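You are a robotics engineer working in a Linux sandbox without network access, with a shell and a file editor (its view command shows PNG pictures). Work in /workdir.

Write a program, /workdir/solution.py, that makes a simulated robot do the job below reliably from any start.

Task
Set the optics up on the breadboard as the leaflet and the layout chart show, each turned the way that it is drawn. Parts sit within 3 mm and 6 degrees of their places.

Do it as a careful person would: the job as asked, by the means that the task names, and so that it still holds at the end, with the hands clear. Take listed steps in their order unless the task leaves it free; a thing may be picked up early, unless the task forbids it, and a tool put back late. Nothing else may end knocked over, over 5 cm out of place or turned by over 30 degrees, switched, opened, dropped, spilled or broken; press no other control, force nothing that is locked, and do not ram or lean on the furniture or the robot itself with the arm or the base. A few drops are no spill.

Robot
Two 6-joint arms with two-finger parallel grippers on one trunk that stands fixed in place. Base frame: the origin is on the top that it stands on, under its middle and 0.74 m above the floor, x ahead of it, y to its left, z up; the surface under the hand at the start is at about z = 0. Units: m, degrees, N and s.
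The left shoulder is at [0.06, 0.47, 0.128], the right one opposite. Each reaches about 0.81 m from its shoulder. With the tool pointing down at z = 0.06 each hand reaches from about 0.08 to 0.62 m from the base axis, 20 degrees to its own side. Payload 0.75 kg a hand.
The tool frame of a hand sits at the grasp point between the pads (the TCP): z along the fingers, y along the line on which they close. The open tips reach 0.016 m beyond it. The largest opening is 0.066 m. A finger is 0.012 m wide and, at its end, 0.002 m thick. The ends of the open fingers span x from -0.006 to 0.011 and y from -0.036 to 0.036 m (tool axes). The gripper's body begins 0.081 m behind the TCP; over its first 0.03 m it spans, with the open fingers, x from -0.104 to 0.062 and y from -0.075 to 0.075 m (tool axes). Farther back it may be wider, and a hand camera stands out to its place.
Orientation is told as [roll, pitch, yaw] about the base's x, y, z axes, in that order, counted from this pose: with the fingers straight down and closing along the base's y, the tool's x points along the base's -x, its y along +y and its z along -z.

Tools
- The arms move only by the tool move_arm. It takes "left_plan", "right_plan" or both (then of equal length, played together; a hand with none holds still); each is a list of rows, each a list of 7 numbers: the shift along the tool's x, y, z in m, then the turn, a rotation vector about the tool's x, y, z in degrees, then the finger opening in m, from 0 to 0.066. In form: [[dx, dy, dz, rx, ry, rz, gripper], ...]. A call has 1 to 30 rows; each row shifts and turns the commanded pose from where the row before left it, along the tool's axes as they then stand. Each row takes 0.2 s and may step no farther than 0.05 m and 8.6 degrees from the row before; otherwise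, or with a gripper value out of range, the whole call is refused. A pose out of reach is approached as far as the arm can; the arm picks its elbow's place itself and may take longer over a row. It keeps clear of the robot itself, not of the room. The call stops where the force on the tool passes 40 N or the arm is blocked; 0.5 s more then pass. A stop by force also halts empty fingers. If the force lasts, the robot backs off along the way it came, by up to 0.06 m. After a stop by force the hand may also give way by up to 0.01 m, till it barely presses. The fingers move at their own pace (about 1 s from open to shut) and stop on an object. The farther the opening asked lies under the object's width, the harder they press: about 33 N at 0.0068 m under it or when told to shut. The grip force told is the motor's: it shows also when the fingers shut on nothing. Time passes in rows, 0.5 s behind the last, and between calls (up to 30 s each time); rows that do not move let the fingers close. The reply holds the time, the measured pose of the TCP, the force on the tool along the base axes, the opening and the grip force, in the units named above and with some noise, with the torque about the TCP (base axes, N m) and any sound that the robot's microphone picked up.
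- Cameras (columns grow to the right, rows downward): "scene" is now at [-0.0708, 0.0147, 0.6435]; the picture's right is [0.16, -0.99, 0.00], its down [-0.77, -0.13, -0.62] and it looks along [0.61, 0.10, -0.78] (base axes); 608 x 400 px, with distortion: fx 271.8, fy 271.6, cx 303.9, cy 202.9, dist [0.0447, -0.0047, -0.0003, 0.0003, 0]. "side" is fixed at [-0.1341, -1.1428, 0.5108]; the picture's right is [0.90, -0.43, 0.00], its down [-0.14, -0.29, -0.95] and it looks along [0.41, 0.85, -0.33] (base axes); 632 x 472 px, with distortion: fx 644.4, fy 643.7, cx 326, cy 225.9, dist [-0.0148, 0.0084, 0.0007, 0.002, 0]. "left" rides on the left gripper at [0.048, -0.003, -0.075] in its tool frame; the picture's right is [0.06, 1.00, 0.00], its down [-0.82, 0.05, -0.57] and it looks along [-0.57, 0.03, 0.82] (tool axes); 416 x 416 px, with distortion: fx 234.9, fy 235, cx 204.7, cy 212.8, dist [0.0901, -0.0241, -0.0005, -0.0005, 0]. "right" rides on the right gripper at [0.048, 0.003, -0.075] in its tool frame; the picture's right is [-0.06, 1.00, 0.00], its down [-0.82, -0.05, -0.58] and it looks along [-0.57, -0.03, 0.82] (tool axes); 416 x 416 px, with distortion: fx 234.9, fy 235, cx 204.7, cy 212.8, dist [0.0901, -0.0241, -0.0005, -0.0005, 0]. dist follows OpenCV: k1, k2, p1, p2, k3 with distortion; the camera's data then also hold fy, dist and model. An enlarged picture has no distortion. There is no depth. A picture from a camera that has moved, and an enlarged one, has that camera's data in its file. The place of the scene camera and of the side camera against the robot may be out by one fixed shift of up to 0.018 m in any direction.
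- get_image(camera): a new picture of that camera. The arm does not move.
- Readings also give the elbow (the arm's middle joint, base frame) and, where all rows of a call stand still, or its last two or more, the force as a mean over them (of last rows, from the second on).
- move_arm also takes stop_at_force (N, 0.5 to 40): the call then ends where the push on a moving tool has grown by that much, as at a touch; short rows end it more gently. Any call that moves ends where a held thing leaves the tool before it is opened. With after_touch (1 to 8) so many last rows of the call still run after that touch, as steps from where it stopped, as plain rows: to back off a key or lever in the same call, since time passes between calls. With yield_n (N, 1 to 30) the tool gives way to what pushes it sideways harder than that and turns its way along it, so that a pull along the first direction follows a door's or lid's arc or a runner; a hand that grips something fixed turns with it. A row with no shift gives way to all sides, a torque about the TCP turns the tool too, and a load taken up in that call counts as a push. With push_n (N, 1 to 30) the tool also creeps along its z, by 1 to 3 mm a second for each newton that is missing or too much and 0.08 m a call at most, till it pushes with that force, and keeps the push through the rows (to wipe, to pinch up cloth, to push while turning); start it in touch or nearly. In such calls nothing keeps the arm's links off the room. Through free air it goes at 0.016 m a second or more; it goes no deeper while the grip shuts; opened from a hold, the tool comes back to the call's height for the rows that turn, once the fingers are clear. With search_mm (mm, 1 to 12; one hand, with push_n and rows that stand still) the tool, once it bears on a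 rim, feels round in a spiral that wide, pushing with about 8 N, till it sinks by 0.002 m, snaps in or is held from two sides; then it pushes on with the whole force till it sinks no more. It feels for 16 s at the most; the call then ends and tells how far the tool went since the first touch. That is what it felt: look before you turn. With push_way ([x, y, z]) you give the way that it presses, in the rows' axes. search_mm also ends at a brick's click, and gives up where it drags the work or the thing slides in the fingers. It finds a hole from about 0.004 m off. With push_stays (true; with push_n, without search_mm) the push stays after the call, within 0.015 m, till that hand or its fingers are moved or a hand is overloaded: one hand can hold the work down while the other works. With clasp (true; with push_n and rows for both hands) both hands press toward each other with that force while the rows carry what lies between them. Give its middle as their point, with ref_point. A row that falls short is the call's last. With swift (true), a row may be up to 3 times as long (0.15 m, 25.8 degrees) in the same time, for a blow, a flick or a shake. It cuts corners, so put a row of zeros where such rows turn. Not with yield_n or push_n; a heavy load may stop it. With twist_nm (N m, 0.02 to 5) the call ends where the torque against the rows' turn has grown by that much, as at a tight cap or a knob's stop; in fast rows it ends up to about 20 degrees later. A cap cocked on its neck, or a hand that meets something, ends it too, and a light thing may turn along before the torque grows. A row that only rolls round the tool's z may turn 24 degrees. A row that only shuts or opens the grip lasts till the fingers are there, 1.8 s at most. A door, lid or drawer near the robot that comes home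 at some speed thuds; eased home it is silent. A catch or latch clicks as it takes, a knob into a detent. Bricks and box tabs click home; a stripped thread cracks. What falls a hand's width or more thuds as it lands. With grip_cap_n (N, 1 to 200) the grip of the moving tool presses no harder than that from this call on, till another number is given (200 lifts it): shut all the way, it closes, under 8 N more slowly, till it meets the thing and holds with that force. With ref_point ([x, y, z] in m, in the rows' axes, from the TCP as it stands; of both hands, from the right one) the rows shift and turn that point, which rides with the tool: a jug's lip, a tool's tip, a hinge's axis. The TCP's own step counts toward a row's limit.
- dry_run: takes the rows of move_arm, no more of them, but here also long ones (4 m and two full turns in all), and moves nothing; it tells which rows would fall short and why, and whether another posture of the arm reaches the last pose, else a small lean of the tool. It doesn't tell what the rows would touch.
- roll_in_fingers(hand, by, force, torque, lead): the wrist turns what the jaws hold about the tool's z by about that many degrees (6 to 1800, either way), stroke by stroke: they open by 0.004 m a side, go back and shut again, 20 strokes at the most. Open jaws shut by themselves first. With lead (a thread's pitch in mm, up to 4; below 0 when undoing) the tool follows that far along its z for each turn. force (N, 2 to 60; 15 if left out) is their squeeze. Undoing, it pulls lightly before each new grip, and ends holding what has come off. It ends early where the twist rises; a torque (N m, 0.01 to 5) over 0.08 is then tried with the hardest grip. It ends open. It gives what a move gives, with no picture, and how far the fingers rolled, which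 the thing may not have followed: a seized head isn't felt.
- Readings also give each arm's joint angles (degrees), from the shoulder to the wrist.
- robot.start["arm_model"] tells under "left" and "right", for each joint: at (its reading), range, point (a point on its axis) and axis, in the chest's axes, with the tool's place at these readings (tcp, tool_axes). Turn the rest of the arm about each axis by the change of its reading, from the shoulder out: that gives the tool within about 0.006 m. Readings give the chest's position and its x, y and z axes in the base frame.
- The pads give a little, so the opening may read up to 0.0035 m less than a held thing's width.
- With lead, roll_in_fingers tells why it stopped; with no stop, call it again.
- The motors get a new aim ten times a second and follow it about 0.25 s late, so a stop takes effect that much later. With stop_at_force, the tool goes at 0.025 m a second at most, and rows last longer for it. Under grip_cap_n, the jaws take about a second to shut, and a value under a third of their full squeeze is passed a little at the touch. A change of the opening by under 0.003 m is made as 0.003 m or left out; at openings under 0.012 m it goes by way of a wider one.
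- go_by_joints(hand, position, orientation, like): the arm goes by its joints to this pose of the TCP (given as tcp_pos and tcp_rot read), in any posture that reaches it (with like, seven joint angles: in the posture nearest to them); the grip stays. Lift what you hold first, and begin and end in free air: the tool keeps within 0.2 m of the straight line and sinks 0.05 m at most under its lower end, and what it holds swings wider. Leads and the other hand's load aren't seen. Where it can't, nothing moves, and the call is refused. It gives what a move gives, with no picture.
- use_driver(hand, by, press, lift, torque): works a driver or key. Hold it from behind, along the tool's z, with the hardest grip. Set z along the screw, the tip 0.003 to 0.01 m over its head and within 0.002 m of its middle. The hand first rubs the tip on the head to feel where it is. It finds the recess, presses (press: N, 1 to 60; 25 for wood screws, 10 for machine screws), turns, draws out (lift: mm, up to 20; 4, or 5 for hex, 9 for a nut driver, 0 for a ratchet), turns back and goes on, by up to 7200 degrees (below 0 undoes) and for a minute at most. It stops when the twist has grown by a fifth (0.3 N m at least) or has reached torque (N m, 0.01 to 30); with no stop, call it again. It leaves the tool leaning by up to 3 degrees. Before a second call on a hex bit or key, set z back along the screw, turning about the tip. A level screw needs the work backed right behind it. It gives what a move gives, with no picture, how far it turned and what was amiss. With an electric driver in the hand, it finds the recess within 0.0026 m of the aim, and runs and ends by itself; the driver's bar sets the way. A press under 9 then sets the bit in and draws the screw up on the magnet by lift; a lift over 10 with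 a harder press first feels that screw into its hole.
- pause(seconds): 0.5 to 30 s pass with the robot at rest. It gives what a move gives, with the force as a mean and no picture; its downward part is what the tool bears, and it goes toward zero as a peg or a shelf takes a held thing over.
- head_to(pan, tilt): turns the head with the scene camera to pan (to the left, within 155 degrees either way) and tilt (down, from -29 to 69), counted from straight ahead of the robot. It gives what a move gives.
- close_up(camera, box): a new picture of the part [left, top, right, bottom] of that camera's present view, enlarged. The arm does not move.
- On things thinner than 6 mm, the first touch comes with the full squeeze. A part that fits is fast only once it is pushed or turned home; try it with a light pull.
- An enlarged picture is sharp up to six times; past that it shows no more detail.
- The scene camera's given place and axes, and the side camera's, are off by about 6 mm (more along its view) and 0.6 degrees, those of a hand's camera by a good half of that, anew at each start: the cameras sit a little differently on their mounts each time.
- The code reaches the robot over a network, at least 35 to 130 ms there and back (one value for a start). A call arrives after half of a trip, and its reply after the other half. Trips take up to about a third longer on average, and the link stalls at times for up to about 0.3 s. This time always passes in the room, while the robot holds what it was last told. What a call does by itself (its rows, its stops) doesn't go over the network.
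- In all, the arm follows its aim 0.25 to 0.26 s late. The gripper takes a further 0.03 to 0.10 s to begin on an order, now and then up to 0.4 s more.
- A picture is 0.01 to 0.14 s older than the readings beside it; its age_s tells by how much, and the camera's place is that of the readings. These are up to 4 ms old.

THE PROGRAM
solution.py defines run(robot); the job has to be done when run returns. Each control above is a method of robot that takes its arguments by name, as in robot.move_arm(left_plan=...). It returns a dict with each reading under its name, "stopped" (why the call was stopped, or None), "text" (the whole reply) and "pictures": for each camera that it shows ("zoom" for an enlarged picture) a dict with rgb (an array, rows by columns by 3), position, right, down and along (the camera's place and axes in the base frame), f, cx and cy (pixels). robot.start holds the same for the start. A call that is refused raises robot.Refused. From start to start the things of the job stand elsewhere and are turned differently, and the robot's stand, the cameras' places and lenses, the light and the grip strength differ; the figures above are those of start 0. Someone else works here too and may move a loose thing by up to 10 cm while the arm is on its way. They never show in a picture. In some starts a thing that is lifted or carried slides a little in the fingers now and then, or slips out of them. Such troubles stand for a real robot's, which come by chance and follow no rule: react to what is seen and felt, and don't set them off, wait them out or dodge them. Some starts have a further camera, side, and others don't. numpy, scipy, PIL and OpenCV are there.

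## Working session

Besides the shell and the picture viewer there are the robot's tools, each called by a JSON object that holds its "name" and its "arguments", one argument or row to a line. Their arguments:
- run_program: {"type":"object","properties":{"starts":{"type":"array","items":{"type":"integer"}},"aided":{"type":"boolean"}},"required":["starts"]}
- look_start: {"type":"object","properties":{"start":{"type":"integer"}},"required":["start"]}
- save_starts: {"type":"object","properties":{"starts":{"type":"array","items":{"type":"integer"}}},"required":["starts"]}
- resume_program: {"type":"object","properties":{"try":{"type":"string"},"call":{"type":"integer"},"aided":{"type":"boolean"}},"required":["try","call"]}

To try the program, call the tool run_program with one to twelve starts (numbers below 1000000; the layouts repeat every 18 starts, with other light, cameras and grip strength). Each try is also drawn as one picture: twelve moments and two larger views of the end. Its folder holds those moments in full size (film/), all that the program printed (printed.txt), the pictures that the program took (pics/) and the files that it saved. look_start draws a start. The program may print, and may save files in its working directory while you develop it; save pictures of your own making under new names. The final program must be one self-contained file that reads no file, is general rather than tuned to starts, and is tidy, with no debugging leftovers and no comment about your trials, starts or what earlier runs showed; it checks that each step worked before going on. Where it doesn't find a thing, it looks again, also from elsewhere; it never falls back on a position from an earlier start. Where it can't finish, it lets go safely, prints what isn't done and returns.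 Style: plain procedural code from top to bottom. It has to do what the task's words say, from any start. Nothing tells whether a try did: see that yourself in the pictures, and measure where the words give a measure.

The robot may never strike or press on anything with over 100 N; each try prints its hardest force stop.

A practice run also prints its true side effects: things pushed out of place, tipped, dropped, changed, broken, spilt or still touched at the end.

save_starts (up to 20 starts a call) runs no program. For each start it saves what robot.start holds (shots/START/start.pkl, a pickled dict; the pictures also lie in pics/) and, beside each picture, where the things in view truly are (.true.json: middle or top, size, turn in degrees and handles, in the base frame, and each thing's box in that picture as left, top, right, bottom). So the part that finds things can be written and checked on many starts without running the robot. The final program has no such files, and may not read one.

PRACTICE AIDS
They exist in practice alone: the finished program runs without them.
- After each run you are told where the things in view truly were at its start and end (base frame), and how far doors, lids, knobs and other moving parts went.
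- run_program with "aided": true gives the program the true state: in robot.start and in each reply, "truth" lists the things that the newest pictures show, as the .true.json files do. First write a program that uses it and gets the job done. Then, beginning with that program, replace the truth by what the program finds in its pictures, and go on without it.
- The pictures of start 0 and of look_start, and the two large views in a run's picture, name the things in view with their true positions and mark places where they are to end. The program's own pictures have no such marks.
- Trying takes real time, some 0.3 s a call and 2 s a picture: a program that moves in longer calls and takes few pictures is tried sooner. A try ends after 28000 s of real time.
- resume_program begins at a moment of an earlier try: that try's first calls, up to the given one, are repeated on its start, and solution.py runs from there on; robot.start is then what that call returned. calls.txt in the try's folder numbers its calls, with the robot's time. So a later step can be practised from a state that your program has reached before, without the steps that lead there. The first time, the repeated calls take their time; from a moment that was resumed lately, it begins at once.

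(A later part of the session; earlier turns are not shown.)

```bash
cd /workdir; cat src/i_plan.py
```

```text
from h_survey import *


# ------------------------------------------------------------------------------------------------- planning

GOALS = [dict(kind=kind, T=seat_pose(kind, x, y, facing), step=number, name=f'{kind} at ({x}, {y}) mm')
         for number, step in enumerate(STEPS) for kind, x, y, facing in step]
STAND_BACK, LIFT = 0.055, 0.035


def pinches(kind):
    """Where a part may be pinched: the middle between the pads, the line of closing, the width, and a cost."""
    X, Y, Z = np.eye(3)
    slanted = [(degrees, spin('x', np.radians(degrees)) @ Y) for degrees in (0, 22, -22, 45, -45)]
    if kind in RINGS:
        return [((x, 0, 62), line, 37.1, abs(x) / 12 + abs(degrees) / 90)
                for x in (0, 3, -3) for degrees, line in slanted]
    if kind == 'beam dump':
        return [((-1, 0, 62), line, 30.8, abs(degrees) / 90) for degrees, line in slanted] + [
            ((0.5, 0, 62), X, 32.7, 0.7)]
    if kind == 'fibre collimator':
        return [((0, 0, z), Y, 34, 0) for z in (62, 68)] + [((0, y, 74), X, 12, 0.8) for y in (-12, 12)]
    if kind == 'photodiode':
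        return [((x, 0, z), Y, 30, (x != -2) / 5) for x in (-2, -6, 2) for z in (62, 70)] + [
            ((-2, y, 77), X, 20, 0.6) for y in (-9, 0, 9)]
    if kind == 'mirror':
        posts = [((0, 0, 34), spin('z', np.radians(degrees)) @ X, 12.4, 1) for degrees in range(0, 180, 30)]
        return [((-10, 0, z), Y, 38, abs(z - 66) / 30) for z in (56, 64, 72)] + [
            ((-6.15, -side * 14, 62 + side * 13), X, 16.7, 0.7) for side in (1, -1)] + [
            ((-11.5, side * 12, 62 + side * 12), X, 27.5, 1.2) for side in (1, -1)] + [
            ((-10, side * 14, 62), Z, 40, 0.5) for side in (1, -1)] + posts
    if kind == 'vapour cell':
        return [((0, 0, 13.5), line, 24.8, 0) for line in (Y, Z)]
    size = {'isolator': (46, 26, 26), 'splitter cube': (30, 30, 30), 'filter': (16, 36, 36),
            'shield': (82.6, 40.4, 32.8)}[kind]
    costs = {'isolator': (1, 0, 0), 'filter': (0.6, 0, 0)}.get(kind, (0, 0, 0))
    return [((0, 0, size[2] / 2) + side * 0.22 * size[j] * np.eye(3)[j], np.eye(3)[i], size[i], costs[i] + (j == 0) / 9)
            for i in range(3) for j in range(3) for side in (1, -1) if j != i and size[i] < 55]


@lru_cache(None)
def grasps_of(kind):
    """Poses of the tool in a part's frame, each with the width between the pads and a cost."""
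    around, flip, depth = lattice(np.arange(0, 360, 15), (0, 180), (3, 7)).T
    ways = turn('x', 90) @ turn('y', around) @ turn('z', flip) @ shift(z=depth * MM) @ shift(*-FINGERTIP)
    middle, line, width, cost = [np.array(column, float) for column in zip(*pinches(kind))]
    tools = stack((shift(*middle.T * MM) @ heading(line))[:, None] @ ways)
    widths, costs = np.repeat(width * MM, len(ways)), np.add.outer(cost, (depth < 5) * 0.15).ravel()
    part = [body(kind, np.eye(4))]
    shut = clearances(hand_points(tools, widths), BALLS[:, 3], part)[:, 0] > -0.0012
    coming = np.min([clearances(hand_points(tools @ shift(z=-back), widths + 0.008), BALLS[:, 3], part)[:, 0]
                     for back in (0, 0.008, 0.016, 0.024, 0.035)], axis=0) > 0.002
    return tools[shut & coming], widths[shut & coming], costs[shut & coming]


def seat_depth(kind, T):
    """How deep a part at T sits in a holder or a tray, or over the cell."""
    seats = [seat_pose(kind, x, y, 0) for x, y, *_ in HOLDERS] if kind in POSTED else [
        goal['T'] for goal in GOALS if goal['kind'] == kind]
    if T[2, 2] < 0.98 or length(np.array(seats)[:, :3, 3] - T[:3, 3]).min() > 0.009:
        return 0.0
    return MM * (COLLAR if kind in POSTED else 28 if kind == 'shield' else 5)


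def in_place(part, goal):
    """Whether the part is where the goal wants it."""
    if part['T'] is None or part['kind'] != goal['kind']:
        return False
    miss = gap(twins(goal['kind'], goal['T']), part['T'])
    return bool(((length(miss[:, :3]) < 0.003) & (length(miss[:, 3:]) < np.radians(4))).any())


def installed(part):
    return any(in_place(part, goal) for goal in GOALS)


def way_out(kind, T, things):
    """Shifts that take a part off its place: straight up, or first sideways from under something."""
    depth = seat_depth(kind, T)
    if depth or upright(T):
        return np.array([[0, 0, (depth + LIFT) / 2], [0, 0, depth + LIFT]])
    reach, angle, rise = lattice((0.008, 0.016, 0.026, 0.04), np.radians(np.arange(0, 360, 20)), (0.003, 0.012)).T
    first = np.r_[[[0, 0, 0.012]], np.c_[reach * np.cos(angle), reach * np.sin(angle), rise]]
    last = first * (1, 1, 0) + (0, 0, LIFT + 0.025)
    shares = np.linspace(0.2, 1, 5)[:, None, None]
    shifts = np.r_[shares * first, first + shares * (last - first)]
    points = carry(T, outline_of(kind)) + shifts.reshape(-1, 1, 3)
    room = clearances(points, 0, things).min(1).reshape(len(shifts), -1)
    best = ((0.002 - room).clip(0).sum(0) + 0.15 * length(first[:, :2])).argmin()
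    return np.array([first[best], last[best]])


def hand_room(tools, opening, way, things):
    """For each pose of the tool: the gap that the hand leaves to each thing as it comes and as it lifts the part."""
    room = clearances(hand_points(tools, opening), BALLS[:, 3], things)
    moved = [(tools @ shift(z=-back), back) for back in (0.01, 0.025, STAND_BACK)]
    moved += [(shift(*step) @ tools, length(step)) for step in (way[0] / 2, way[0], way.mean(0), way[1])]
    for poses, away in moved:
        room = np.minimum(room, clearances(hand_points(poses, opening), BALLS[:, 3], things) - 0.06 * away)
    return room


def holder_rests(rig, part, goal):
    """Poses in the free holders, other than those that wait for a part of this kind in a later step."""
    taken = [other['T'][:2, 3] for other in known_parts(rig, part) if seat_depth(other['kind'], other['T'])]
    taken += [other['T'][:2, 3] for other in GOALS if other['kind'] == part['kind'] and other is not goal]
    return np.concatenate([seat_pose(part['kind'], x, y, np.arange(0, 360, 20)) for x, y, *_ in HOLDERS
                           if all(length(place - (x * MM, y * MM)) > 0.01 for place in taken)])


def flat_rests(rig, part, ways):
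    """Poses with these ways up at the roomiest level spots across the table."""
    spots = np.c_[lattice(spread(0.24, 0.01), spread(0.5, 0.01))]
    rim = np.r_[circle('z', 0, 0.045 if part['kind'] in ('isolator', 'splitter cube', 'filter') else 0.09, 8), [[0] * 3]]
    level = plate_height(spots[:, None] + rim[:, :2])
    points = np.c_[spots, level.max(1) + 0.04][:, None] + rim
    room = clearances(points, 0, surroundings(rig, part))[:, :-1].min(1) * (np.ptp(level, axis=1) == 0)
    room -= 0.05 * np.abs(spots[:, 0] + 0.05)
    zones = np.digitize(spots[:, 1], (-0.25, -0.05, 0.05, 0.25)) * 2 + (spots[:, 0] > -0.14)
    best = [np.where(zones == zone, room, -1).argmax() for zone in np.unique(zones)]
    places = np.array([[*spots[i], level[i, 0]] for i in best if room[i] > 0.008]).reshape(-1, 3)
    return stack(shift(*places.T)[:, None] @ rested(part['kind'], ways, np.arange(0, 360, 30)))


def reach_costs(rig, poses, tools):
    """What it costs each arm to hold a part at each pose with each grasp, judged by tilt and by the joints' limits."""
    steep = -poses[:, 2, :3] @ tools[:, :3, 2].T
    i, j = np.nonzero(steep > 0.48)
    costs = np.full((len(poses), len(HANDS), len(tools)), np.inf, 'f4')
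    for side, arm in enumerate(rig['arms'].values()):
        q = joints_for(arm, poses[i] @ tools[j])
        spare = np.minimum(q - LOWEST, HIGHEST - q).min(1)
        strain = (1 - spare / 0.3).clip(0) ** 2 + 1.5 * (1 - steep[i, j]) + 6 * (0.7 - steep[i, j]).clip(0)
        costs[i, side, j] = np.where(spare > 0.03, strain, np.inf)
    return costs


def crowding(rig, part, T, tools, widths, costs):
    """Adds to the costs of one pose what its surroundings mean for each grasp; tells which part would have to go."""
    things, kind = surroundings(rig, part), part['kind']
    j = np.flatnonzero(np.isfinite(costs).any(0))
    way, at = way_out(kind, T, things), T @ tools[j]
    room = hand_room(at, widths[j] + 0.008, way, things)
    if T is not part['T']:
        own = clearances(carry(shift(z=np.array([0, 0.02, 0.04, 0.06])) @ T, outline_of(kind)), 0, things).min(0)
        beneath = [thing['kind'] == 'bench' or (thing['kind'], kind) == ('vapour cell', 'shield') for thing in things]
        room = np.minimum(room, np.where(beneath + [True], FAR, own))
    toll = np.array([np.inf if 'mark' not in thing else 30 if installed(thing) else 6 for thing in things] + [np.inf])
    care = np.array([0.012 if thing['kind'] in POSTED and upright(thing['T']) else 0.007 for thing in things] + [0.005])
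    extra = np.where(room < 0.0012, toll, 2.5 * (1 - room / care).clip(0) ** 2).sum(1)
    for side, arm in enumerate(rig['arms'].values()):
        q = joints_for(arm, np.array([at, at @ shift(z=-STAND_BACK), shift(*way[1]) @ at]))
        guard = guard_room(q).min(0)
        shunned = sum(2.5 * np.exp(-length(gap(tool, at) / np.repeat((0.02, 0.5), 3)) ** 2) for tool in arm['failures'])
        costs[side, j] += np.where(reachable(q).all(0) & (guard > -0.012),
                                   extra + shunned + 2 * (1 - guard / 0.02).clip(0) ** 2, np.inf)
    return {grasp: things[least] for grasp, least, gaps in zip(j, room.argmin(1), room)
            if gaps[least] < 0.0012 and least < len(things)}


def cheapest_chain(costs, tolls, ends, first):
    """The cheapest chain of (hold, pose) from the first holds to one of the ends, and its cost."""
    to_go = np.where(ends, tolls, np.inf)
    for _ in range(4):
        holding = (costs + to_go[:, None]).min(0)
        to_go = np.where(ends, tolls, tolls + (costs + holding).min(1))
    chain, total = [], (first + holding).min()
    while np.isfinite(total) and not (chain and ends[chain[-1][1]]):
        hold = ((costs[chain[-1][1]] if chain else first) + holding).argmin()
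        chain.append((hold, (costs[:, hold] + to_go).argmin()))
    return chain, total


def stations_of(chain):
    """Each (hold, pose) at which a chain picks the part up or sets it down."""
    return [(hold, i) for (hold, after), (_, before) in zip(chain, [(None, 0), *chain]) for i in (before, after)]


def hand_stations(arm, tool):
    """The poses that the tool goes through to pinch something, with a margin toward the arm's base."""
    inward = unit((arm['base'][:3, 3] - tool[:3, 3]) * (1, 1, 0))
    return np.array([tool @ shift(z=-STAND_BACK), shift(*0.003 * inward - (0, 0, 0.004)) @ tool, shift(z=LIFT) @ tool])


def plan(rig, part, goal, holder=None):
    """The next move that takes a part toward its goal or, without a goal, to a place out of the way.

    A move names the arm, its grasp and where it sets the part down, and a part that has to go first, if any.
    The holder is the arm that has the part already, if one has.
    """
    kind, arms, (tools, widths, grasp_costs) = part['kind'], [*rig['arms'].values()], grasps_of(part['kind'])
    if holder:
        tools, widths = np.r_[[inverse(holder['grip'])], tools], np.r_[holder['width'], widths]
        grasp_costs = np.r_[0, grasp_costs]
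    ways = resting_ways(kind)
    targets = twins(kind, goal['T']) if goal else np.zeros((0, 4, 4))
    rests = holder_rests(rig, part, goal) if kind in POSTED else flat_rests(rig, part, ways[:1])
    others = flat_rests(rig, part, ways[1:][ways[1:, 2] > -0.5 - (kind not in POSTED)])
    poses = np.r_[[part['T']], targets, rests, others]
    group = np.repeat([0, 1, 2, 3], [1, len(targets), len(rests), len(others)])
    aside = (np.abs(poses[:, :2, 3]) > (0.18, 0.24)).any(1) & (length(poses[:, :3, 3] - part['T'][:3, 3]) > 0.06)
    ends, tolls = group == 1 if goal else aside & (group == 2), np.array([np.inf, 2, 2, 3])[group]
    costs = np.full((len(poses), len(arms), len(tools)), np.inf, 'f4')
    flat, blockers = costs.reshape(len(poses), -1), {0: {}}
    if holder:
        costs[0, [*HANDS].index(holder['hand']), 0] = 0
    else:
        costs[0] = reach_costs(rig, poses[:1], tools)[0] + grasp_costs / 2
        blockers[0] = crowding(rig, part, part['T'], tools, widths, costs[0])
    for widest, enough in ((1, 4.5), (2, 9), (3, 0)):
        costs[group == widest] = reach_costs(rig, poses[group == widest], tools) + grasp_costs / 2
        while True:
            chain, total = cheapest_chain(flat, tolls, ends, flat[0])
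            stations = [(*divmod(hold, len(tools)), i) for hold, i in stations_of(chain)][bool(holder):]
            unchecked = {i for _, _, i in stations} - set(blockers)
            for i in unchecked:
                blockers[i] = crowding(rig, part, poses[i], tools, widths, costs[i])
            refused = [(i, side, j) for side, j, i in stations if not unchecked
                       and not robot_agrees(rig, arms[side], hand_stations(arms[side], poses[i] @ tools[j]))]
            for entry in refused:
                costs[entry] = np.inf
            if not unchecked and not refused:
                break
        if total < enough:
            break
    if not chain:
        return dict(cost=np.inf, part=part, blocker=None)
    side, j = divmod(chain[0][0], len(tools))
    blocker = next((blockers[i][k] for _, k, i in stations if k in blockers[i]), None)
    return dict(cost=total, part=part, goal=goal, arm=arms[side], grasp=tools[j], width=widths[j],
                T=poses[chain[0][1]], blocker=blocker, moves=len(chain))


def pick_cost(rig, part):
    """What the easiest grasp of a part costs where it lies."""
    tools, widths, grasp_costs = grasps_of(part['kind'])
    costs = reach_costs(rig, part['T'][None], tools)[0] + grasp_costs / 2
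    crowding(rig, part, part['T'], tools, widths, costs)
    return costs.min()


def next_move(rig, goal):
    """The best move toward the goal or, if another part is in the way or would get shut in, a move for that one."""
    parts = [part for part in known_parts(rig) if part['kind'] == goal['kind'] and not installed(part)]
    if not parts:
        raise Mishap(f"no {goal['kind']} is in sight")
    move = min((plan(rig, part, goal) for part in parts), key=lambda move: move['cost'])
    later = dict(rig, parts=[*rig['parts'], body(goal['kind'], goal['T'], mark=None)])
    for part in known_parts(rig, move['part']):
        close = length(middle_of(part) - goal['T'][:3, 3]) < 0.13 and not installed(part)
        if close and not move['blocker'] and pick_cost(later, part) > pick_cost(rig, part) + 1.5:
            move['blocker'] = part
    for _ in range(3):
        if move['blocker']:
            move = plan(rig, move['blocker'], None)
    if move['cost'] == np.inf or move['blocker']:
        raise Mishap(f"there is no way to move the {move['part']['kind']}")
    return move
```

```bash
cd /workdir; cat src/j_act.py; cat lab/harness.py lab/wrapper.py lab/ds.py lab/build.py
```

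```text
from i_plan import *


# ------------------------------------------------------------------------------------- picking and placing

def still_view(rig, arm, point, radius):
    note(rig, rig['robot'].pause(seconds=0.5))
    return hand_view(rig, arm, point, radius)


def look_again(rig, arm, part):
    """Finds a resting part in the picture of the hand that hovers near it, or gives it up as lost."""
    others = known_things(rig, part)
    view = still_view(rig, arm, middle_of(part), 0.06)
    seen = refine(rig, part, view, others, 0.003)
    if seen['share'] < 0.5:
        seen = polish(rig, seen, view, others)
    if seen['share'] < 0.4:
        spot, part['T'] = middle_of(part)[None, :2], None
        seen = by_score([seen, *search(rig, view, [part['kind']], spot, 0.03, True)])[0]
    found = convincing(seen)
    part.update(T=seen['T'] if found else None, mark=None)
    TRACE('look', view, seen, others)
    if not found:
        raise Mishap(f"the {part['kind']} is not where it was")


def held_pose(arm):
    return tool_now(arm) @ arm['grip']


def fit_held(rig, arm, view, slide, doubt):
    """Fits the held part, beginning with this slide from its last grip; doubt is in millimetres and degrees."""
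    grip = shift(*FINGERTIP) @ nudge(np.array(slide, float)) @ shift(*-FINGERTIP) @ arm['grip']
    from_tips = np.kron(np.eye(2), grip[:3, :3])
    from_tips[:3, 3:] = np.cross(np.eye(3), FINGERTIP - grip[:3, 3]).T @ grip[:3, :3]
    stiffness = from_tips.T @ np.diag(4 / (doubt * np.r_[[MM] * 3, np.radians([1] * 3)]) ** 2) @ from_tips
    reaches = np.geomspace(0.0025 * pixels_per_metre(view, carry(view['tool'], FINGERTIP)), 2, 9)
    thing = fit(dict(arm['held'], T=view['tool'] @ grip), [view], [], reaches, (view['tool'] @ grip, stiffness))
    return dict(thing, score=judge(rig, thing, view, []))


def measure_grip(rig, arm, view):
    """Finds how the part sits between the fingers: as before, unless the picture clearly shows that it has slid."""
    check_held(arm)
    loose = np.array([3, 1, 3, 3, 8, 3])
    steady, slid = fit_held(rig, arm, view, [0] * 6, np.full(6, 0.4)), fit_held(rig, arm, view, [0] * 6, loose)
    if slid['share'] < 0.8 * arm['clearest']:
        slides = lattice((-0.004, 0, 0.004), (0,), (-0.001, 0.004), (0,), spread(0.36, 0.18), (0,))
        slid = by_score([slid, *[fit_held(rig, arm, view, slide, loose) for slide in slides]])[0]
    seen = slid if slid['share'] > steady['share'] + 0.03 else steady
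    TRACE('grip', view, seen, [], gap(arm['grip'], inverse(view['tool']) @ seen['T']))
    if seen['share'] > 0.25:
        arm.update(grip=inverse(view['tool']) @ seen['T'], clearest=max(seen['share'], 0.5))


def bench_drift(rig, view, point, hidden_by):
    """The small shift by which the bench near a point shows elsewhere than the arm's calibration expects."""
    about = np.eye(6)
    about[:3, 3:] = np.cross(np.eye(3), point).T
    stiffness = about.T @ np.diag(4 / np.r_[0.002, 0.002, 0.001, np.radians([0.2] * 3)] ** 2) @ about
    reaches = np.geomspace(0.003 * pixels_per_metre(view, point), 2, 6)
    bench = fit(body('bench', np.eye(4)), [view], hidden_by, reaches, (np.eye(4), stiffness))
    drift = carry(bench['T'], point) - point
    TRACE('bench', view, bench, hidden_by, np.r_[drift, 0, 0, 0])
    return shift(*drift * (bench['share'] > 0.2))


def check_held(arm):
    if arm['held'] and arm['width'] < 0.004:
        part, arm['held'] = arm['held'], None
        part['T'], arm['opening'] = None, WIDEST
        raise Mishap(f"the {part['kind']} has slipped out of the fingers")


def safe_opening(rig, part, tool, width):
    """The opening that leaves the most room, to the part on the inside and to its neighbours on the outside."""
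    margins = np.array([0.011, 0.009, 0.007, 0.0055, 0.004, 0.003])
    openings = np.minimum(width + 2 * margins, WIDEST)
    tools = np.repeat([tool], len(margins), axis=0)
    room = hand_room(tools, openings, np.zeros((2, 3)), surroundings(rig, part))[:, :-1].min(1)
    return openings[np.minimum(room + 0.0015, margins).argmax()]


def let_go(rig, arm, part, width):
    """Eases the arm, opens the fingers and draws them back."""
    here = tool_now(arm)
    send(rig, arm, [aim_for(arm['q'], arm['q'])])
    arm['held'] = None
    set_fingers(rig, arm, safe_opening(rig, part, here, width))
    glide(rig, arm, here @ shift(z=-STAND_BACK))


def widen(rig, arm):
    """Opens the fingers fully, to clear the camera's view, if there is room for that."""
    if clearances(hand_points(tool_now(arm)[None], WIDEST), BALLS[:, 3], surroundings(rig)).min() > 0.004:
        set_fingers(rig, arm, WIDEST)


def approach(rig, arm, part, grasp, width):
    """Brings the open fingers round the part, with a look at it before each stretch. Returns the tool's target."""
    expected = part['T']
    travel(rig, arm, joints_for(arm, expected @ grasp @ shift(z=-STAND_BACK)))
    for back, sideways, upward in ((0.03, 0.0025, 0.005), (0, 0.0013, 0.002)):
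        look_again(rig, arm, part)
        part['T'] = min(twins(part['kind'], part['T']), key=lambda T: length(gap(expected, T)[3:]))
        if mismatch(part['kind'], expected, part['T']) > 0.007:
            raise Mishap(f"the {part['kind']} has moved")
        target = part['T'] @ grasp @ shift(z=-back)
        if back:
            set_fingers(rig, arm, safe_opening(rig, part, part['T'] @ grasp, width))
        arm['attempt'] = part['T'] @ grasp
        glide(rig, arm, target)
        TRACE('glide', gap(target, tool_now(arm)))
        settle(rig, arm, FINGERTIP, carry(target, FINGERTIP), sideways, upward)
    TRACE('settled', gap(target, tool_now(arm)))
    if length(carry(target, FINGERTIP) - carry(tool_now(arm), FINGERTIP)) > 0.0045:
        raise Mishap(f"the fingers did not get to the {part['kind']}")
    return target


def pick(rig, move):
    part, arm = move['part'], move['arm']
    park(rig, other_arm(rig, arm['hand']))
    target = approach(rig, arm, part, move['grasp'], move['width'])
    set_fingers(rig, arm, 0)
    TRACE('shut', round(arm['width'] - move['width'], 4))
    if not -0.005 < arm['width'] - move['width'] < 0.003:
        let_go(rig, arm, part, max(arm['width'], move['width']))
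        raise Mishap(f"the fingers missed the {part['kind']}")
    here = tool_now(arm)
    off_centre = carry(inverse(here), carry(target, FINGERTIP))[1]
    arm.update(held=part, grip=shift(y=-off_centre) @ inverse(here) @ part['T'], clearest=0.5, goal=move['goal'])
    for step in way_out(part['kind'], part['T'], surroundings(rig, part)):
        glide(rig, arm, shift(*step) @ here)
    measure_grip(rig, arm, still_view(rig, arm, carry(held_pose(arm), part['model']['centre']), 0.055))
    arm['attempt'] = None


def sight_seat(rig, arm, T, depth):
    """Measures the grip and where exactly the seat is, from over it."""
    part = arm['held']
    view = still_view(rig, arm, (T[:3, 3] + carry(held_pose(arm), part['model']['centre'])) / 2 + (0, 0, depth / 2), 0.07)
    measure_grip(rig, arm, view)
    hidden_by = [dict(part, T=held_pose(arm)), *known_parts(rig, part)]
    return bench_drift(rig, view, T[:3, 3] + (0, 0, depth), hidden_by) @ T if depth else T


def sink(rig, arm, mouth, beyond, slack):
    """Lowers the held part's foot by the shoulder, and steers it by the wrist, till it is so far below the mouth."""
    pushed = 0.0
    for _ in range(16):
        height = held_pose(arm)[2, 3] - mouth[2]
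        turns, aside, radius = fine_turns(arm, arm['grip'][:3, 3], mouth)
        TRACE('sink', round(height * 1e3, 1), round(aside * 1e3, 1), np.degrees(turns[1:]).round(2).tolist(), round(pushed * 1e3))
        if height < -beyond or pushed > 0.016:
            break
        on_course = aside < slack + 0.2 * max(height, 0)
        step = max(0.0035, height - 0.003) * (on_course and pushed < 0.009)
        pushed += (height < 0.002) * max(step, 0.0015)
        trim(rig, arm, step / radius, 0.7 * turns[1:] * (aside > slack / 2))
    return height < -beyond


def seat_part(rig, arm, T, depth):
    """Takes the held part from over its seat into it. Tells whether it got there."""
    seat = sight_seat(rig, arm, T, depth)
    rim = 0.005 if arm['held']['kind'] == 'shield' and depth else depth
    for height in sorted({depth + 0.009, rim + 0.009}, reverse=True):
        glide(rig, arm, shift(z=height) @ seat @ inverse(arm['grip']))
        TRACE('glide', gap(shift(z=height) @ seat, held_pose(arm)))
    if not depth:
        sink(rig, arm, seat[:3, 3], -0.0015, 0.004)
        return True
    seat = sight_seat(rig, arm, T, depth)
    if not sink(rig, arm, seat[:3, 3] + (0, 0, rim), 0.003, 0.001):
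        return False
    if held_pose(arm)[2, 3] - seat[2, 3] > 0.004:
        glide(rig, arm, shift(z=-0.001) @ seat @ inverse(arm['grip']), 0.008)
        TRACE('down', gap(seat, held_pose(arm)))
    for _ in range(3):
        if held_pose(arm)[2, 3] - seat[2, 3] > 0.002:
            trim(rig, arm, np.radians(0.4), (0, 0))
    return held_pose(arm)[2, 3] - seat[2, 3] < 0.0035


def place(rig, arm, T):
    part = arm['held']
    depth = seat_depth(part['kind'], T)
    travel(rig, arm, joints_for(arm, shift(z=depth + LIFT) @ T @ inverse(arm['grip'])))
    arm['attempt'] = T @ inverse(arm['grip'])
    for _ in range(3):
        if seat_part(rig, arm, T, depth):
            break
        glide(rig, arm, shift(z=depth + 0.025 + T[2, 3] - held_pose(arm)[2, 3]) @ tool_now(arm))
    else:
        raise Mishap(f"the {part['kind']} does not go in")
    part.update(T=T, mark=None)
    let_go(rig, arm, part, arm['width'] + 0.001)
    widen(rig, arm)
    look_again(rig, arm, part)
    arm['attempt'] = None
    TRACE('placed', gap(T, part['T']))


def set_down(rig, arm):
    """Sets the part in the hand down at its goal, or on the way there."""
    check_held(arm)
    move = plan(rig, arm['held'], arm['goal'], arm)
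    if move['cost'] == np.inf:
        raise Mishap(f"the {arm['held']['kind']} cannot be set down")
    TRACE('carry', move)
    place(rig, arm, move['T'])


# ------------------------------------------------------------------------------------------------- the job

def get_bearings(rig):
    """Finds the board and the fixtures, and learns where the hands truly are."""
    fold_arms(rig)
    find_board(rig)
    view = table_map(rig)
    rig['white']['scene'] = white_level([view])
    find_easels(rig, view)
    for hand, arm in rig['arms'].items():
        rig['white'][hand] = white_level(calibrate(rig, arm))
        park(rig, arm)
    rig['parts'] = [body(goal['kind'], None, mark=None) for goal in GOALS]
    survey(rig, view)


def open_goals(rig):
    return [goal for goal in GOALS if not any(in_place(part, goal) for part in rig['parts'])]


def empty_hands(rig):
    for arm in rig['arms'].values():
        if arm['held']:
            note(rig, rig['robot'].pause(seconds=1))
            set_down(rig, arm)


def advance(rig, goal):
    """Takes stock of the table and makes one move toward the goal, if that is still open."""
    if not rig['parts']:
        get_bearings(rig)
    SNAP(rig)
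    if lost_kinds(rig):
        survey(rig, table_map(rig))
    review(rig)
    if goal and goal is next_goal(rig):
        move = next_move(rig, goal)
        TRACE('move', move)
        pick(rig, move)
        set_down(rig, move['arm'])


def next_goal(rig):
    """The first open goal of the leaflet; within a step, one that gives trouble waits for the others."""
    return min(open_goals(rig), key=lambda goal: (goal['step'], rig['tries'][goal['name']] // 5), default=None)


def attempt(rig, action, *arguments):
    """Carries out an action and tells whether it worked. A hand pose that went wrong is shunned from then on."""
    try:
        action(rig, *arguments)
        return True
    except (Mishap, rig['robot'].Refused) as trouble:
        print(f'Setback: {trouble}.')
        for arm in rig['arms'].values():
            if arm['attempt'] is not None:
                arm.update(failures=[*arm['failures'], arm['attempt']], attempt=None)
        return False


def withdraw(rig):
    """Sets aside whatever is still in a hand, and takes both hands clear."""
    for arm in rig['arms'].values():
        arm['goal'] = None
    empty_hands(rig)
    park_both(rig)


def run(robot):
    rig = new_rig(robot)
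    work(rig)


def work(rig):
    checked = False
    while True:
        goal = next_goal(rig)
        name = goal['name'] if goal else 'last check'
        if (checked and not goal) or rig['tries'][name] >= 15:
            break
        rig['tries'][name] += 1
        checked = attempt(rig, empty_hands) and attempt(rig, advance, goal) and not goal
    any(attempt(rig, withdraw) for _ in range(4))
    left = [goal['name'] for goal in open_goals(rig)]
    print('Not done: ' + '; '.join(left) + '.' if left else 'All parts are set up as the chart shows.')
"""dev only: logging proxy, traces, snapshots"""
import sys,time,pickle,os,builtins,traceback,json; sys.path.insert(0,'/workdir/src')
import numpy as np, cv2
np.set_printoptions(linewidth=200,suppress=True,precision=1)
S=dict(calls=0,t=0,n=0,t0=time.time(),log=None,rig=None)
def log(*a):
    if S['log'] is None: S['log']=open('log.txt','w')
    print(f"[{S['calls']} {time.time()-S['t0']:.0f}s]",*a,file=S['log'],flush=True)
def mm(g): return np.r_[g[:3]*1e3,np.degrees(g[3:])]
class Proxy:
    def __init__(s,r): s.r=r;s.start=r.start;s.Refused=r.Refused
    def __getattr__(s,name):
        f=getattr(s.r,name)
        def call(**k):
            S['calls']+=1
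            try: out=f(**k)
            except s.r.Refused as e:
                S['calls']-=1;log('REFUSED',name,e);raise
            S['last']=out
            odd=[l for l in out['text'].split('\n') if not l.startswith(('time_s','left_','right_','chest','head pan')) and l.strip() and 'joints allow' not in l and not l.startswith('stops so far')]
            if name not in('get_image','close_up','dry_run') and (out['stopped'] or odd):
                key=' '.join(odd)[:300]
                if out['stopped'] or key!=S.get('odd'): log('TEXT',name,out['stopped'],key)
                S['odd']=key
            return out
        return call
def slim(x):
    if isinstance(x,dict): return {k:slim(v) for k,v in x.items() if k not in('model','slopes','robot')}
    if isinstance(x,list): return [slim(v) for v in x]
    return x
def fat(x):
    import c_models
    if isinstance(x,dict):
        for v in list(x.values()): fat(v)
        if 'kind' in x: x['model']=c_models.model_of(x['kind'])
    if isinstance(x,list):
        for v in x: fat(v)
    return x
def SNAP(rig):
    pickle.dump(slim(rig),open(f"snap{S['calls']}.pkl",'wb'));log('SNAP')
def TRACE(what,*a):
    import e_vision as V
    if what in('look','grip','bench','exam'):
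        view,thing,others=a[:3];S['n']+=1
        img=view['rgb'].copy();k=V.visible_edges(thing,view,list(others))
        for u,v in np.round(V.project(view,V.carry(thing['T'],thing['model']['edges']['at'][k]))).astype(int): img[v:v+1,u:u+1]=(0,255,0)
        os.makedirs('dbg',exist_ok=True);name=f"dbg/{S['calls']:04d}_{what}"
        cv2.imwrite(name+'.jpg',img[...,::-1],[cv2.IMWRITE_JPEG_QUALITY,92]);pickle.dump(slim(dict(view={k:v for k,v in view.items() if k!='rgb'},thing={k:v for k,v in thing.items() if k!='views'},others=[dict(kind=o['kind'],T=o['T']) for o in others])),open(name+'.pkl','wb'))
        log(what,thing['kind'],f"share {thing['share']:.2f} score {thing.get('score',0):.0f}",*[mm(x) for x in a[3:]])
    elif what in('move','carry'):
        m=a[0];p=m['part'];t=lambda T:round(np.degrees(np.arccos(np.clip(-(T@m['grasp'])[2,2],-1,1))))
        log(what.upper(),p['kind'],m['arm']['hand'],f"cost {m['cost']:.1f}/{m['moves']} w{m['width']*1e3:.0f} tilt {t(p['T'])}>{t(m['T'])} from",p['T'][:3,3]*1e3,f"up{p['T'][2,2]:.2f} to",m['T'][:3,3]*1e3,f"up{m['T'][2,2]:.2f}")
    else: log(what,*[mm(x) if isinstance(x,np.ndarray) and x.shape==(6,) else x for x in a])
builtins.TRACE,builtins.SNAP=TRACE,SNAP
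def tee():
    p=builtins.print
    def pr(*a,**k):
        if 'file' not in k: log('PRINT',*a)
        p(*a,**k)
    builtins.print=pr

def restore(robot,path):
    rig=fat(pickle.load(open(path,'rb')));rig['robot']=Proxy(robot);S['calls']=int(path.split('snap')[-1][:-4]);return rig

def RAW(arm,before,aims,pace):
    with open('raw.pkl','ab') as f: pickle.dump((S['calls'],arm['hand'],before,np.array(aims),arm['q'],pace,arm['held']['kind'] if arm['held'] else None),f)
    if time.time()-S['t0']>S.get('limit',1800): raise SystemError('watchdog')
builtins.RAW=RAW
import sys; sys.path.insert(0,'/workdir/lab')
from harness import *
from j_act import *
def run(robot):
    tee();rig=new_rig(Proxy(robot))
    try: work(rig)
    except SystemError: print('WATCHDOG')
    log('END',round(time.time()-S['t0']))
from data import *
from j_act import *
import os,harness
def load_trace(f):
    d=os.path.dirname(os.path.dirname(f)); n=int(os.path.basename(f)[:4])
    D=harness.fat(pickle.load(open(f,'rb')))
    while not glob.glob(f'{d}/pics/{n:03d}_*.png'): n-=1
    D['view']['rgb']=cv2.imread(glob.glob(f'{d}/pics/{n:03d}_*.png')[0])[...,::-1].copy()
    return D
def rig_of(d):
    return harness.fat(pickle.load(open(sorted(glob.glob(d+'/snap*.pkl'),key=lambda f:int(f.split('snap')[-1][:-4]))[-1],'rb')))
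def truth(s,rig):
    out={}
    for f in glob.glob(f'/workdir/shots/{s%18}/pics/*.true.json'):
        for t in json.load(open(f))['things']:
            if t['name'] in NAMES: out[tuple(t['centre'])]=(NAMES[t['name']],carry(rig['fixtures'][1]['T'],np.array(t['centre'])))
    return list(out.values())
import glob,re
out=[]
for f in sorted(glob.glob('/workdir/src/[a-j]_*.py')):
    lines=[l for l in open(f).read().split('\n') if not re.match(r'from [a-j]_\w+ import',l) and not re.search(r'\b(TRACE|SNAP|RAW)\(',l) and l.strip()!="before = arm['q'], arm['aim']"]
    out.append('\n'.join(lines).strip('\n'))
s='\n\n\n'.join(out)+'\n'
s=s.replace("def run(robot):\n    rig = new_rig(robot)\n    work(rig)\n\n\ndef work(rig):\n    checked = False\n","def run(robot):\n    rig, checked = new_rig(robot), False\n")
open('/workdir/solution.py','w').write(s)
print(len(s.split('\n')),'lines; long:',[i+1 for i,l in enumerate(s.split('\n')) if len(l)>120])
compile(s,'s','exec')
```

```bash
cd /workdir; export OMP_NUM_THREADS=1 OPENBLAS_NUM_THREADS=1; python lab/build.py; ls runs | tail -12; ls runs/022_start2 | head -20; ls runs/022_start2/pics | head -20; ls runs/022_start2/dbg | head; head -30 runs/022_start2/calls.txt; du -sh runs; df -h /workdir | tail -1
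```

```text
2140 lines; long: [587, 1714, 1994]
018_start0
019_start0
019_start7
020_start7
020_start9
021_start9
022_start0
022_start1
022_start2
022_start3
022_start4
022_start5
calls.txt
dbg
film
film.png
log.txt
pics
printed.txt
raw.pkl
snap1629.pkl
snap1666.pkl
snap1724.pkl
snap1761.pkl
snap1799.pkl
snap1829.pkl
snap1930.pkl
snap1968.pkl
snap2004.pkl
snap2042.pkl
snap2073.pkl
snap2093.pkl
000_left.json
000_left.png
000_right.json
000_right.png
000_scene.json
000_scene.png
000_side.json
000_side.png
007_scene.json
007_scene.png
008_zoom.json
008_zoom.png
009_zoom.json
009_zoom.png
010_zoom.json
010_zoom.png
011_zoom.json
011_zoom.png
012_zoom.json
012_zoom.png
0081_exam.jpg
0081_exam.pkl
0084_exam.jpg
0084_exam.pkl
0089_exam.jpg
0089_exam.pkl
0092_exam.jpg
0092_exam.pkl
0100_exam.jpg
0100_exam.pkl
1 1.0 s go_by_joints
2 4.6 s move_arm
3 5.6 s go_by_joints
4 8.6 s move_arm
5 9.8 s head_to
6 9.9 s get_image
7 13.7 s close_up
8 13.8 s close_up
9 13.9 s close_up
10 14.3 s close_up
11 14.4 s close_up
12 14.5 s close_up
13 14.6 s close_up
14 14.7 s close_up
15 14.8 s close_up
16 14.9 s close_up
17 15.0 s close_up
18 15.1 s close_up
19 15.2 s close_up
20 15.3 s close_up
21 15.4 s close_up
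22 15.6 s close_up
23 15.7 s close_up
24 15.8 s close_up
25 15.9 s close_up
26 16.0 s close_up
27 16.1 s close_up
28 16.2 s close_up
29 16.3 s close_up
30 21.0 s move_arm
3.5G	runs
/dev/vda        252G  6.6G   75G   9% /
```

{"name": "run_program", "arguments": {
  "starts": [10,12]
}}

```text
start 10: the program ran to its end; ended at 1909 s after 1339 calls; force stops 0; side effects: none; picture: runs/023_start10/film.png
truly, at the start (base frame, m): fibre collimator middle [0.373, -0.325, 0.039], turned 6.0 degrees; half-wave plate middle [0.183, 0.424, 0.049], turned 33.0 degrees; brass iris middle [0.162, 0.073, 0.057], turned 81.0 degrees; silver mirror middle [0.067, 0.2, 0.019], turned -3.0 degrees; silver mirror middle [0.255, -0.074, 0.029], turned -178.0 degrees; silver mirror middle [0.394, 0.448, 0.017], turned 2.0 degrees; quarter-wave plate middle [0.422, -0.037, 0.041], turned 34.0 degrees; focusing lens middle [0.091, 0.091, 0.041], turned 86.0 degrees; red photodiode middle [0.355, 0.548, 0.047], turned 69.0 degrees; beam dump middle [0.279, 0.094, 0.052], turned -93.0 degrees; optical isolator middle [0.193, -0.317, 0.013], turned -46.0 degrees; splitter cube middle [-0.019, 0.258, 0.015], turned 135.0 degrees; vapour cell middle [0.008, -0.262, 0.014], turned 100.0 degrees; magnetic shield middle [0.22, 0.573, 0.017], turned 66.0 degrees; filter block middle [0.23, -0.404, 0.018], turned 91.0 degrees; leaflet middle [0.521, 0.362, 0.133], turned -81.0 degrees
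truly, at the end (base frame, m): fibre collimator middle [0.36, 0.269, 0.06], turned 0.0 degrees; half-wave plate middle [0.36, 0.13, 0.061], turned -178.0 degrees; brass iris middle [0.36, 0.06, 0.065], turned -180.0 degrees; silver mirror middle [0.2, -0.075, 0.062], turned 135.0 degrees; silver mirror middle [0.365, -0.075, 0.062], turned -135.0 degrees; silver mirror middle [0.205, 0.283, 0.062], turned 0.0 degrees; quarter-wave plate middle [0.205, 0.174, 0.061], turned 0.0 degrees; focusing lens middle [0.26, 0.0, 0.061], turned 90.0 degrees; red photodiode middle [0.312, 0.0, 0.067], turned -90.0 degrees; beam dump middle [0.15, 0.0, 0.06], turned 90.0 degrees; optical isolator middle [0.36, 0.2, 0.083], turned -90.0 degrees; splitter cube middle [0.205, 0.0, 0.083], turned 90.0 degrees; vapour cell middle [0.205, 0.092, 0.083], turned -90.0 degrees; magnetic shield middle [0.206, 0.091, 0.085], turned -90.0 degrees; filter block middle [0.205, 0.224, 0.083], turned 0.0 degrees; leaflet middle [0.524, 0.363, 0.133], turned -81.0 degrees
Setback: the mirror has moved.
Setback: the left arm stopped in row 7 (left hand): the held thing left the tool; the commanded pose is now the measured one.
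Setback: the quarter-wave plate has slipped out of the fingers.
Setback: the mirror does not go in.
Setback: the mirror does not go in.
Setback: the mirror is not where it was.
All parts are set up as the chart shows.

start 12: the program ran to its end; ended at 731 s after 604 calls; force stops 0; side effects: none; picture: runs/023_start12/film.png
truly, at the start (base frame, m): fibre collimator middle [0.397, -0.186, 0.052], turned 105.0 degrees; half-wave plate middle [0.187, 0.061, 0.041], turned -18.0 degrees; brass iris middle [0.474, -0.458, 0.045], turned 20.0 degrees; silver mirror middle [0.484, 0.214, 0.026], turned 118.0 degrees; silver mirror middle [0.297, -0.301, 0.024], turned -136.0 degrees; silver mirror middle [0.26, 0.349, 0.024], turned 65.0 degrees; quarter-wave plate middle [0.348, -0.069, 0.053], turned 28.0 degrees; focusing lens middle [0.346, 0.12, 0.053], turned 131.0 degrees; red photodiode middle [0.383, 0.005, 0.025], turned 92.0 degrees; beam dump middle [0.423, -0.038, 0.052], turned 83.0 degrees; optical isolator middle [0.128, -0.285, 0.013], turned 101.0 degrees; splitter cube middle [0.175, 0.276, 0.015], turned -117.0 degrees; vapour cell middle [0.212, -0.396, 0.014], turned -12.0 degrees; magnetic shield middle [0.092, 0.276, 0.017], turned -12.0 degrees; filter block middle [0.252, -0.475, 0.018], turned -46.0 degrees; leaflet middle [0.644, 0.296, 0.133], turned -85.0 degrees
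truly, at the end (base frame, m): fibre collimator middle [0.46, 0.169, 0.06], turned 0.0 degrees; half-wave plate middle [0.46, 0.03, 0.061], turned 180.0 degrees; brass iris middle [0.529, -0.065, 0.009], turned -174.0 degrees; silver mirror middle [0.484, 0.214, 0.026], turned 118.0 degrees; silver mirror middle [0.297, -0.301, 0.024], turned -136.0 degrees; silver mirror middle [0.26, 0.349, 0.024], turned 65.0 degrees; quarter-wave plate middle [0.348, -0.069, 0.053], turned 28.0 degrees; focusing lens middle [0.346, 0.12, 0.053], turned 131.0 degrees; red photodiode middle [0.383, 0.005, 0.025], turned 92.0 degrees; beam dump middle [0.37, -0.027, 0.028], turned 101.0 degrees; optical isolator middle [0.46, 0.1, 0.083], turned -90.0 degrees; splitter cube middle [0.175, 0.276, 0.015], turned -117.0 degrees; vapour cell middle [0.212, -0.396, 0.014], turned -12.0 degrees; magnetic shield middle [0.092, 0.276, 0.017], turned -12.0 degrees; filter block middle [0.252, -0.475, 0.018], turned -46.0 degrees
Setback: the right arm stopped in row 5 (right hand): the held thing left the tool; the commanded pose is now the measured one.
Setback: the iris has slipped out of the fingers.
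Setback: the beam dump is not where it was.
Setback: there is no way to move the iris.
Setback: there is no way to move the iris.
Setback: there is no way to move the iris.
Setback: there is no way to move the iris.
Setback: there is no way to move the iris.
Setback: there is no way to move the iris.
Setback: there is no way to move the iris.
Setback: there is no way to move the iris.
Setback: there is no way to move the iris.
Setback: there is no way to move the iris.
Not done: iris at (100, -40) mm; lens at (0, -100) mm; photodiode at (52, -100) mm; mirror at (100, -170) mm; mirror at (-55, -170) mm; quarter-wave plate at (-55, 75) mm; filter at (-55, 125) mm; mirror at (-55, 175) mm; vapour cell at (-55, -8) mm; beam dump at (-112, -100) mm; splitter cube at (-55, -100) mm; shield at (-55, -8) mm.
```

```bash
cd /workdir; cp solution.py lab/solution_v1.py; cp lab/wrapper.py solution.py; cat runs/023_start12/calls.txt | awk '{print $1,$2,$4}' | sed -n '300,620p' | tr '\n' ';' | cut -c1-3000; ls runs/023_start12/film
```

```text
300 420.4 move_arm;301 421.4 pause;302 421.4 close_up;303 423.8 move_arm;304 424.9 pause;305 424.9 close_up;306 431.6 move_arm;307 432.3 go_by_joints;308 432.4 close_up;309 432.4 close_up;310 432.5 close_up;311 432.5 close_up;312 432.6 close_up;313 432.6 close_up;314 432.7 close_up;315 432.8 close_up;316 432.8 close_up;317 432.9 close_up;318 432.9 close_up;319 433.0 close_up;320 433.0 close_up;321 433.1 close_up;322 433.1 close_up;323 433.2 close_up;324 433.2 close_up;325 433.3 close_up;326 433.3 close_up;327 433.4 close_up;328 444.9 move_arm;329 445.9 pause;330 445.9 close_up;331 449.3 move_arm;332 450.4 pause;333 450.4 close_up;334 455.9 move_arm;335 456.6 go_by_joints;336 456.7 close_up;337 456.7 close_up;338 456.8 close_up;339 463.4 move_arm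;340 464.4 pause;341 464.5 close_up;342 465.4 move_arm;343 466.6 move_arm;344 467.6 pause;345 467.6 close_up;346 469.0 move_arm;347 469.9 move_arm;348 471.6 move_arm;349 472.8 move_arm;350 473.7 move_arm;351 474.8 pause;352 474.8 close_up;353 481.6 move_arm;354 482.7 move_arm;355 483.8 pause;356 483.8 close_up;357 485.0 move_arm;358 486.1 pause;359 486.1 close_up;360 487.1 move_arm;361 488.0 move_arm;362 489.0 move_arm;363 489.9 move_arm;364 490.9 move_arm;365 491.8 move_arm;366 492.9 move_arm;367 493.9 move_arm;368 494.8 move_arm;369 495.8 move_arm;370 496.7 move_arm;371 497.7 move_arm;372 498.8 move_arm;373 499.9 pause;374 499.9 close_up;375 500.7 move_arm;376 501.8 pause;377 501.8 close_up;378 502.9 move_arm;379 503.8 move_arm;380 504.8 move_arm;381 505.7 move_arm;382 506.7 move_arm;383 507.6 move_arm;384 508.6 move_arm;385 509.5 move_arm;386 510.5 move_arm;387 511.4 move_arm;388 512.4 move_arm;389 513.4 move_arm;390 514.5 pause;391 514.5 close_up;392 515.3 move_arm;393 516.4 pause;394 516.4 close_up;395 517.4 move_arm;396 518.4 move_arm;397 519.3 move_arm;398 520.3 move_arm;399 521.2 move_arm;400 522.2 move_arm;401 523.1 move_arm;402 524.1 move_arm;403 525.0 move_arm;404 526.0 move_arm;405 526.7 move_arm;406 527.5 move_arm;407 528.6 move_arm;408 530.6 move_arm;409 531.5 move_arm;410 532.6 pause;411 532.6 close_up;412 536.8 move_arm;413 537.6 go_by_joints;414 537.7 close_up;415 537.9 close_up;416 537.9 close_up;417 543.9 move_arm;418 545.0 pause;419 545.0 close_up;420 546.0 move_arm;421 546.9 move_arm;422 548.0 pause;423 548.0 close_up;424 549.4 move_arm;425 550.5 move_arm;426 551.5 move_arm;427 552.5 move_arm;428 553.5 pause;429 553.6 close_up;430 560.4 move_arm;431 561.9 move_arm;432 562.9 pause;433 562.9 close_up;434 564.3 move_arm;435 565.4 pause;436 565.4 close_up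;437 566.4 move_arm;438 567.4 move_arm;439 568.3 move_arm;440 569.1 move_arm;441 570.2 move_arm;442 572.0 move_arm;443 572.9 move_arm;444 574.0 pause;445 574.0 close_up;446 578.8 move_arm;447 579.6 go_by_joints;448 579.6 close_up;449 579.6 close_up;450 579.7 close_up;451 583.9 move_arm;452 585.0 pause;453 585.0 close_up;454 586.0 move_arm;455 587.3 move_arm;456 588.4 pause;457 588.4 close_up;458 589.8 move_arm;459 590.7 move_arm;460 592.4 
00_0s.png
01_21s.png
02_46s.png
03_83s.png
04_117s.png
05_179s.png
06_236s.png
07_294s.png
08_368s.png
09_482s.png
10_596s.png
11_731s.png
```

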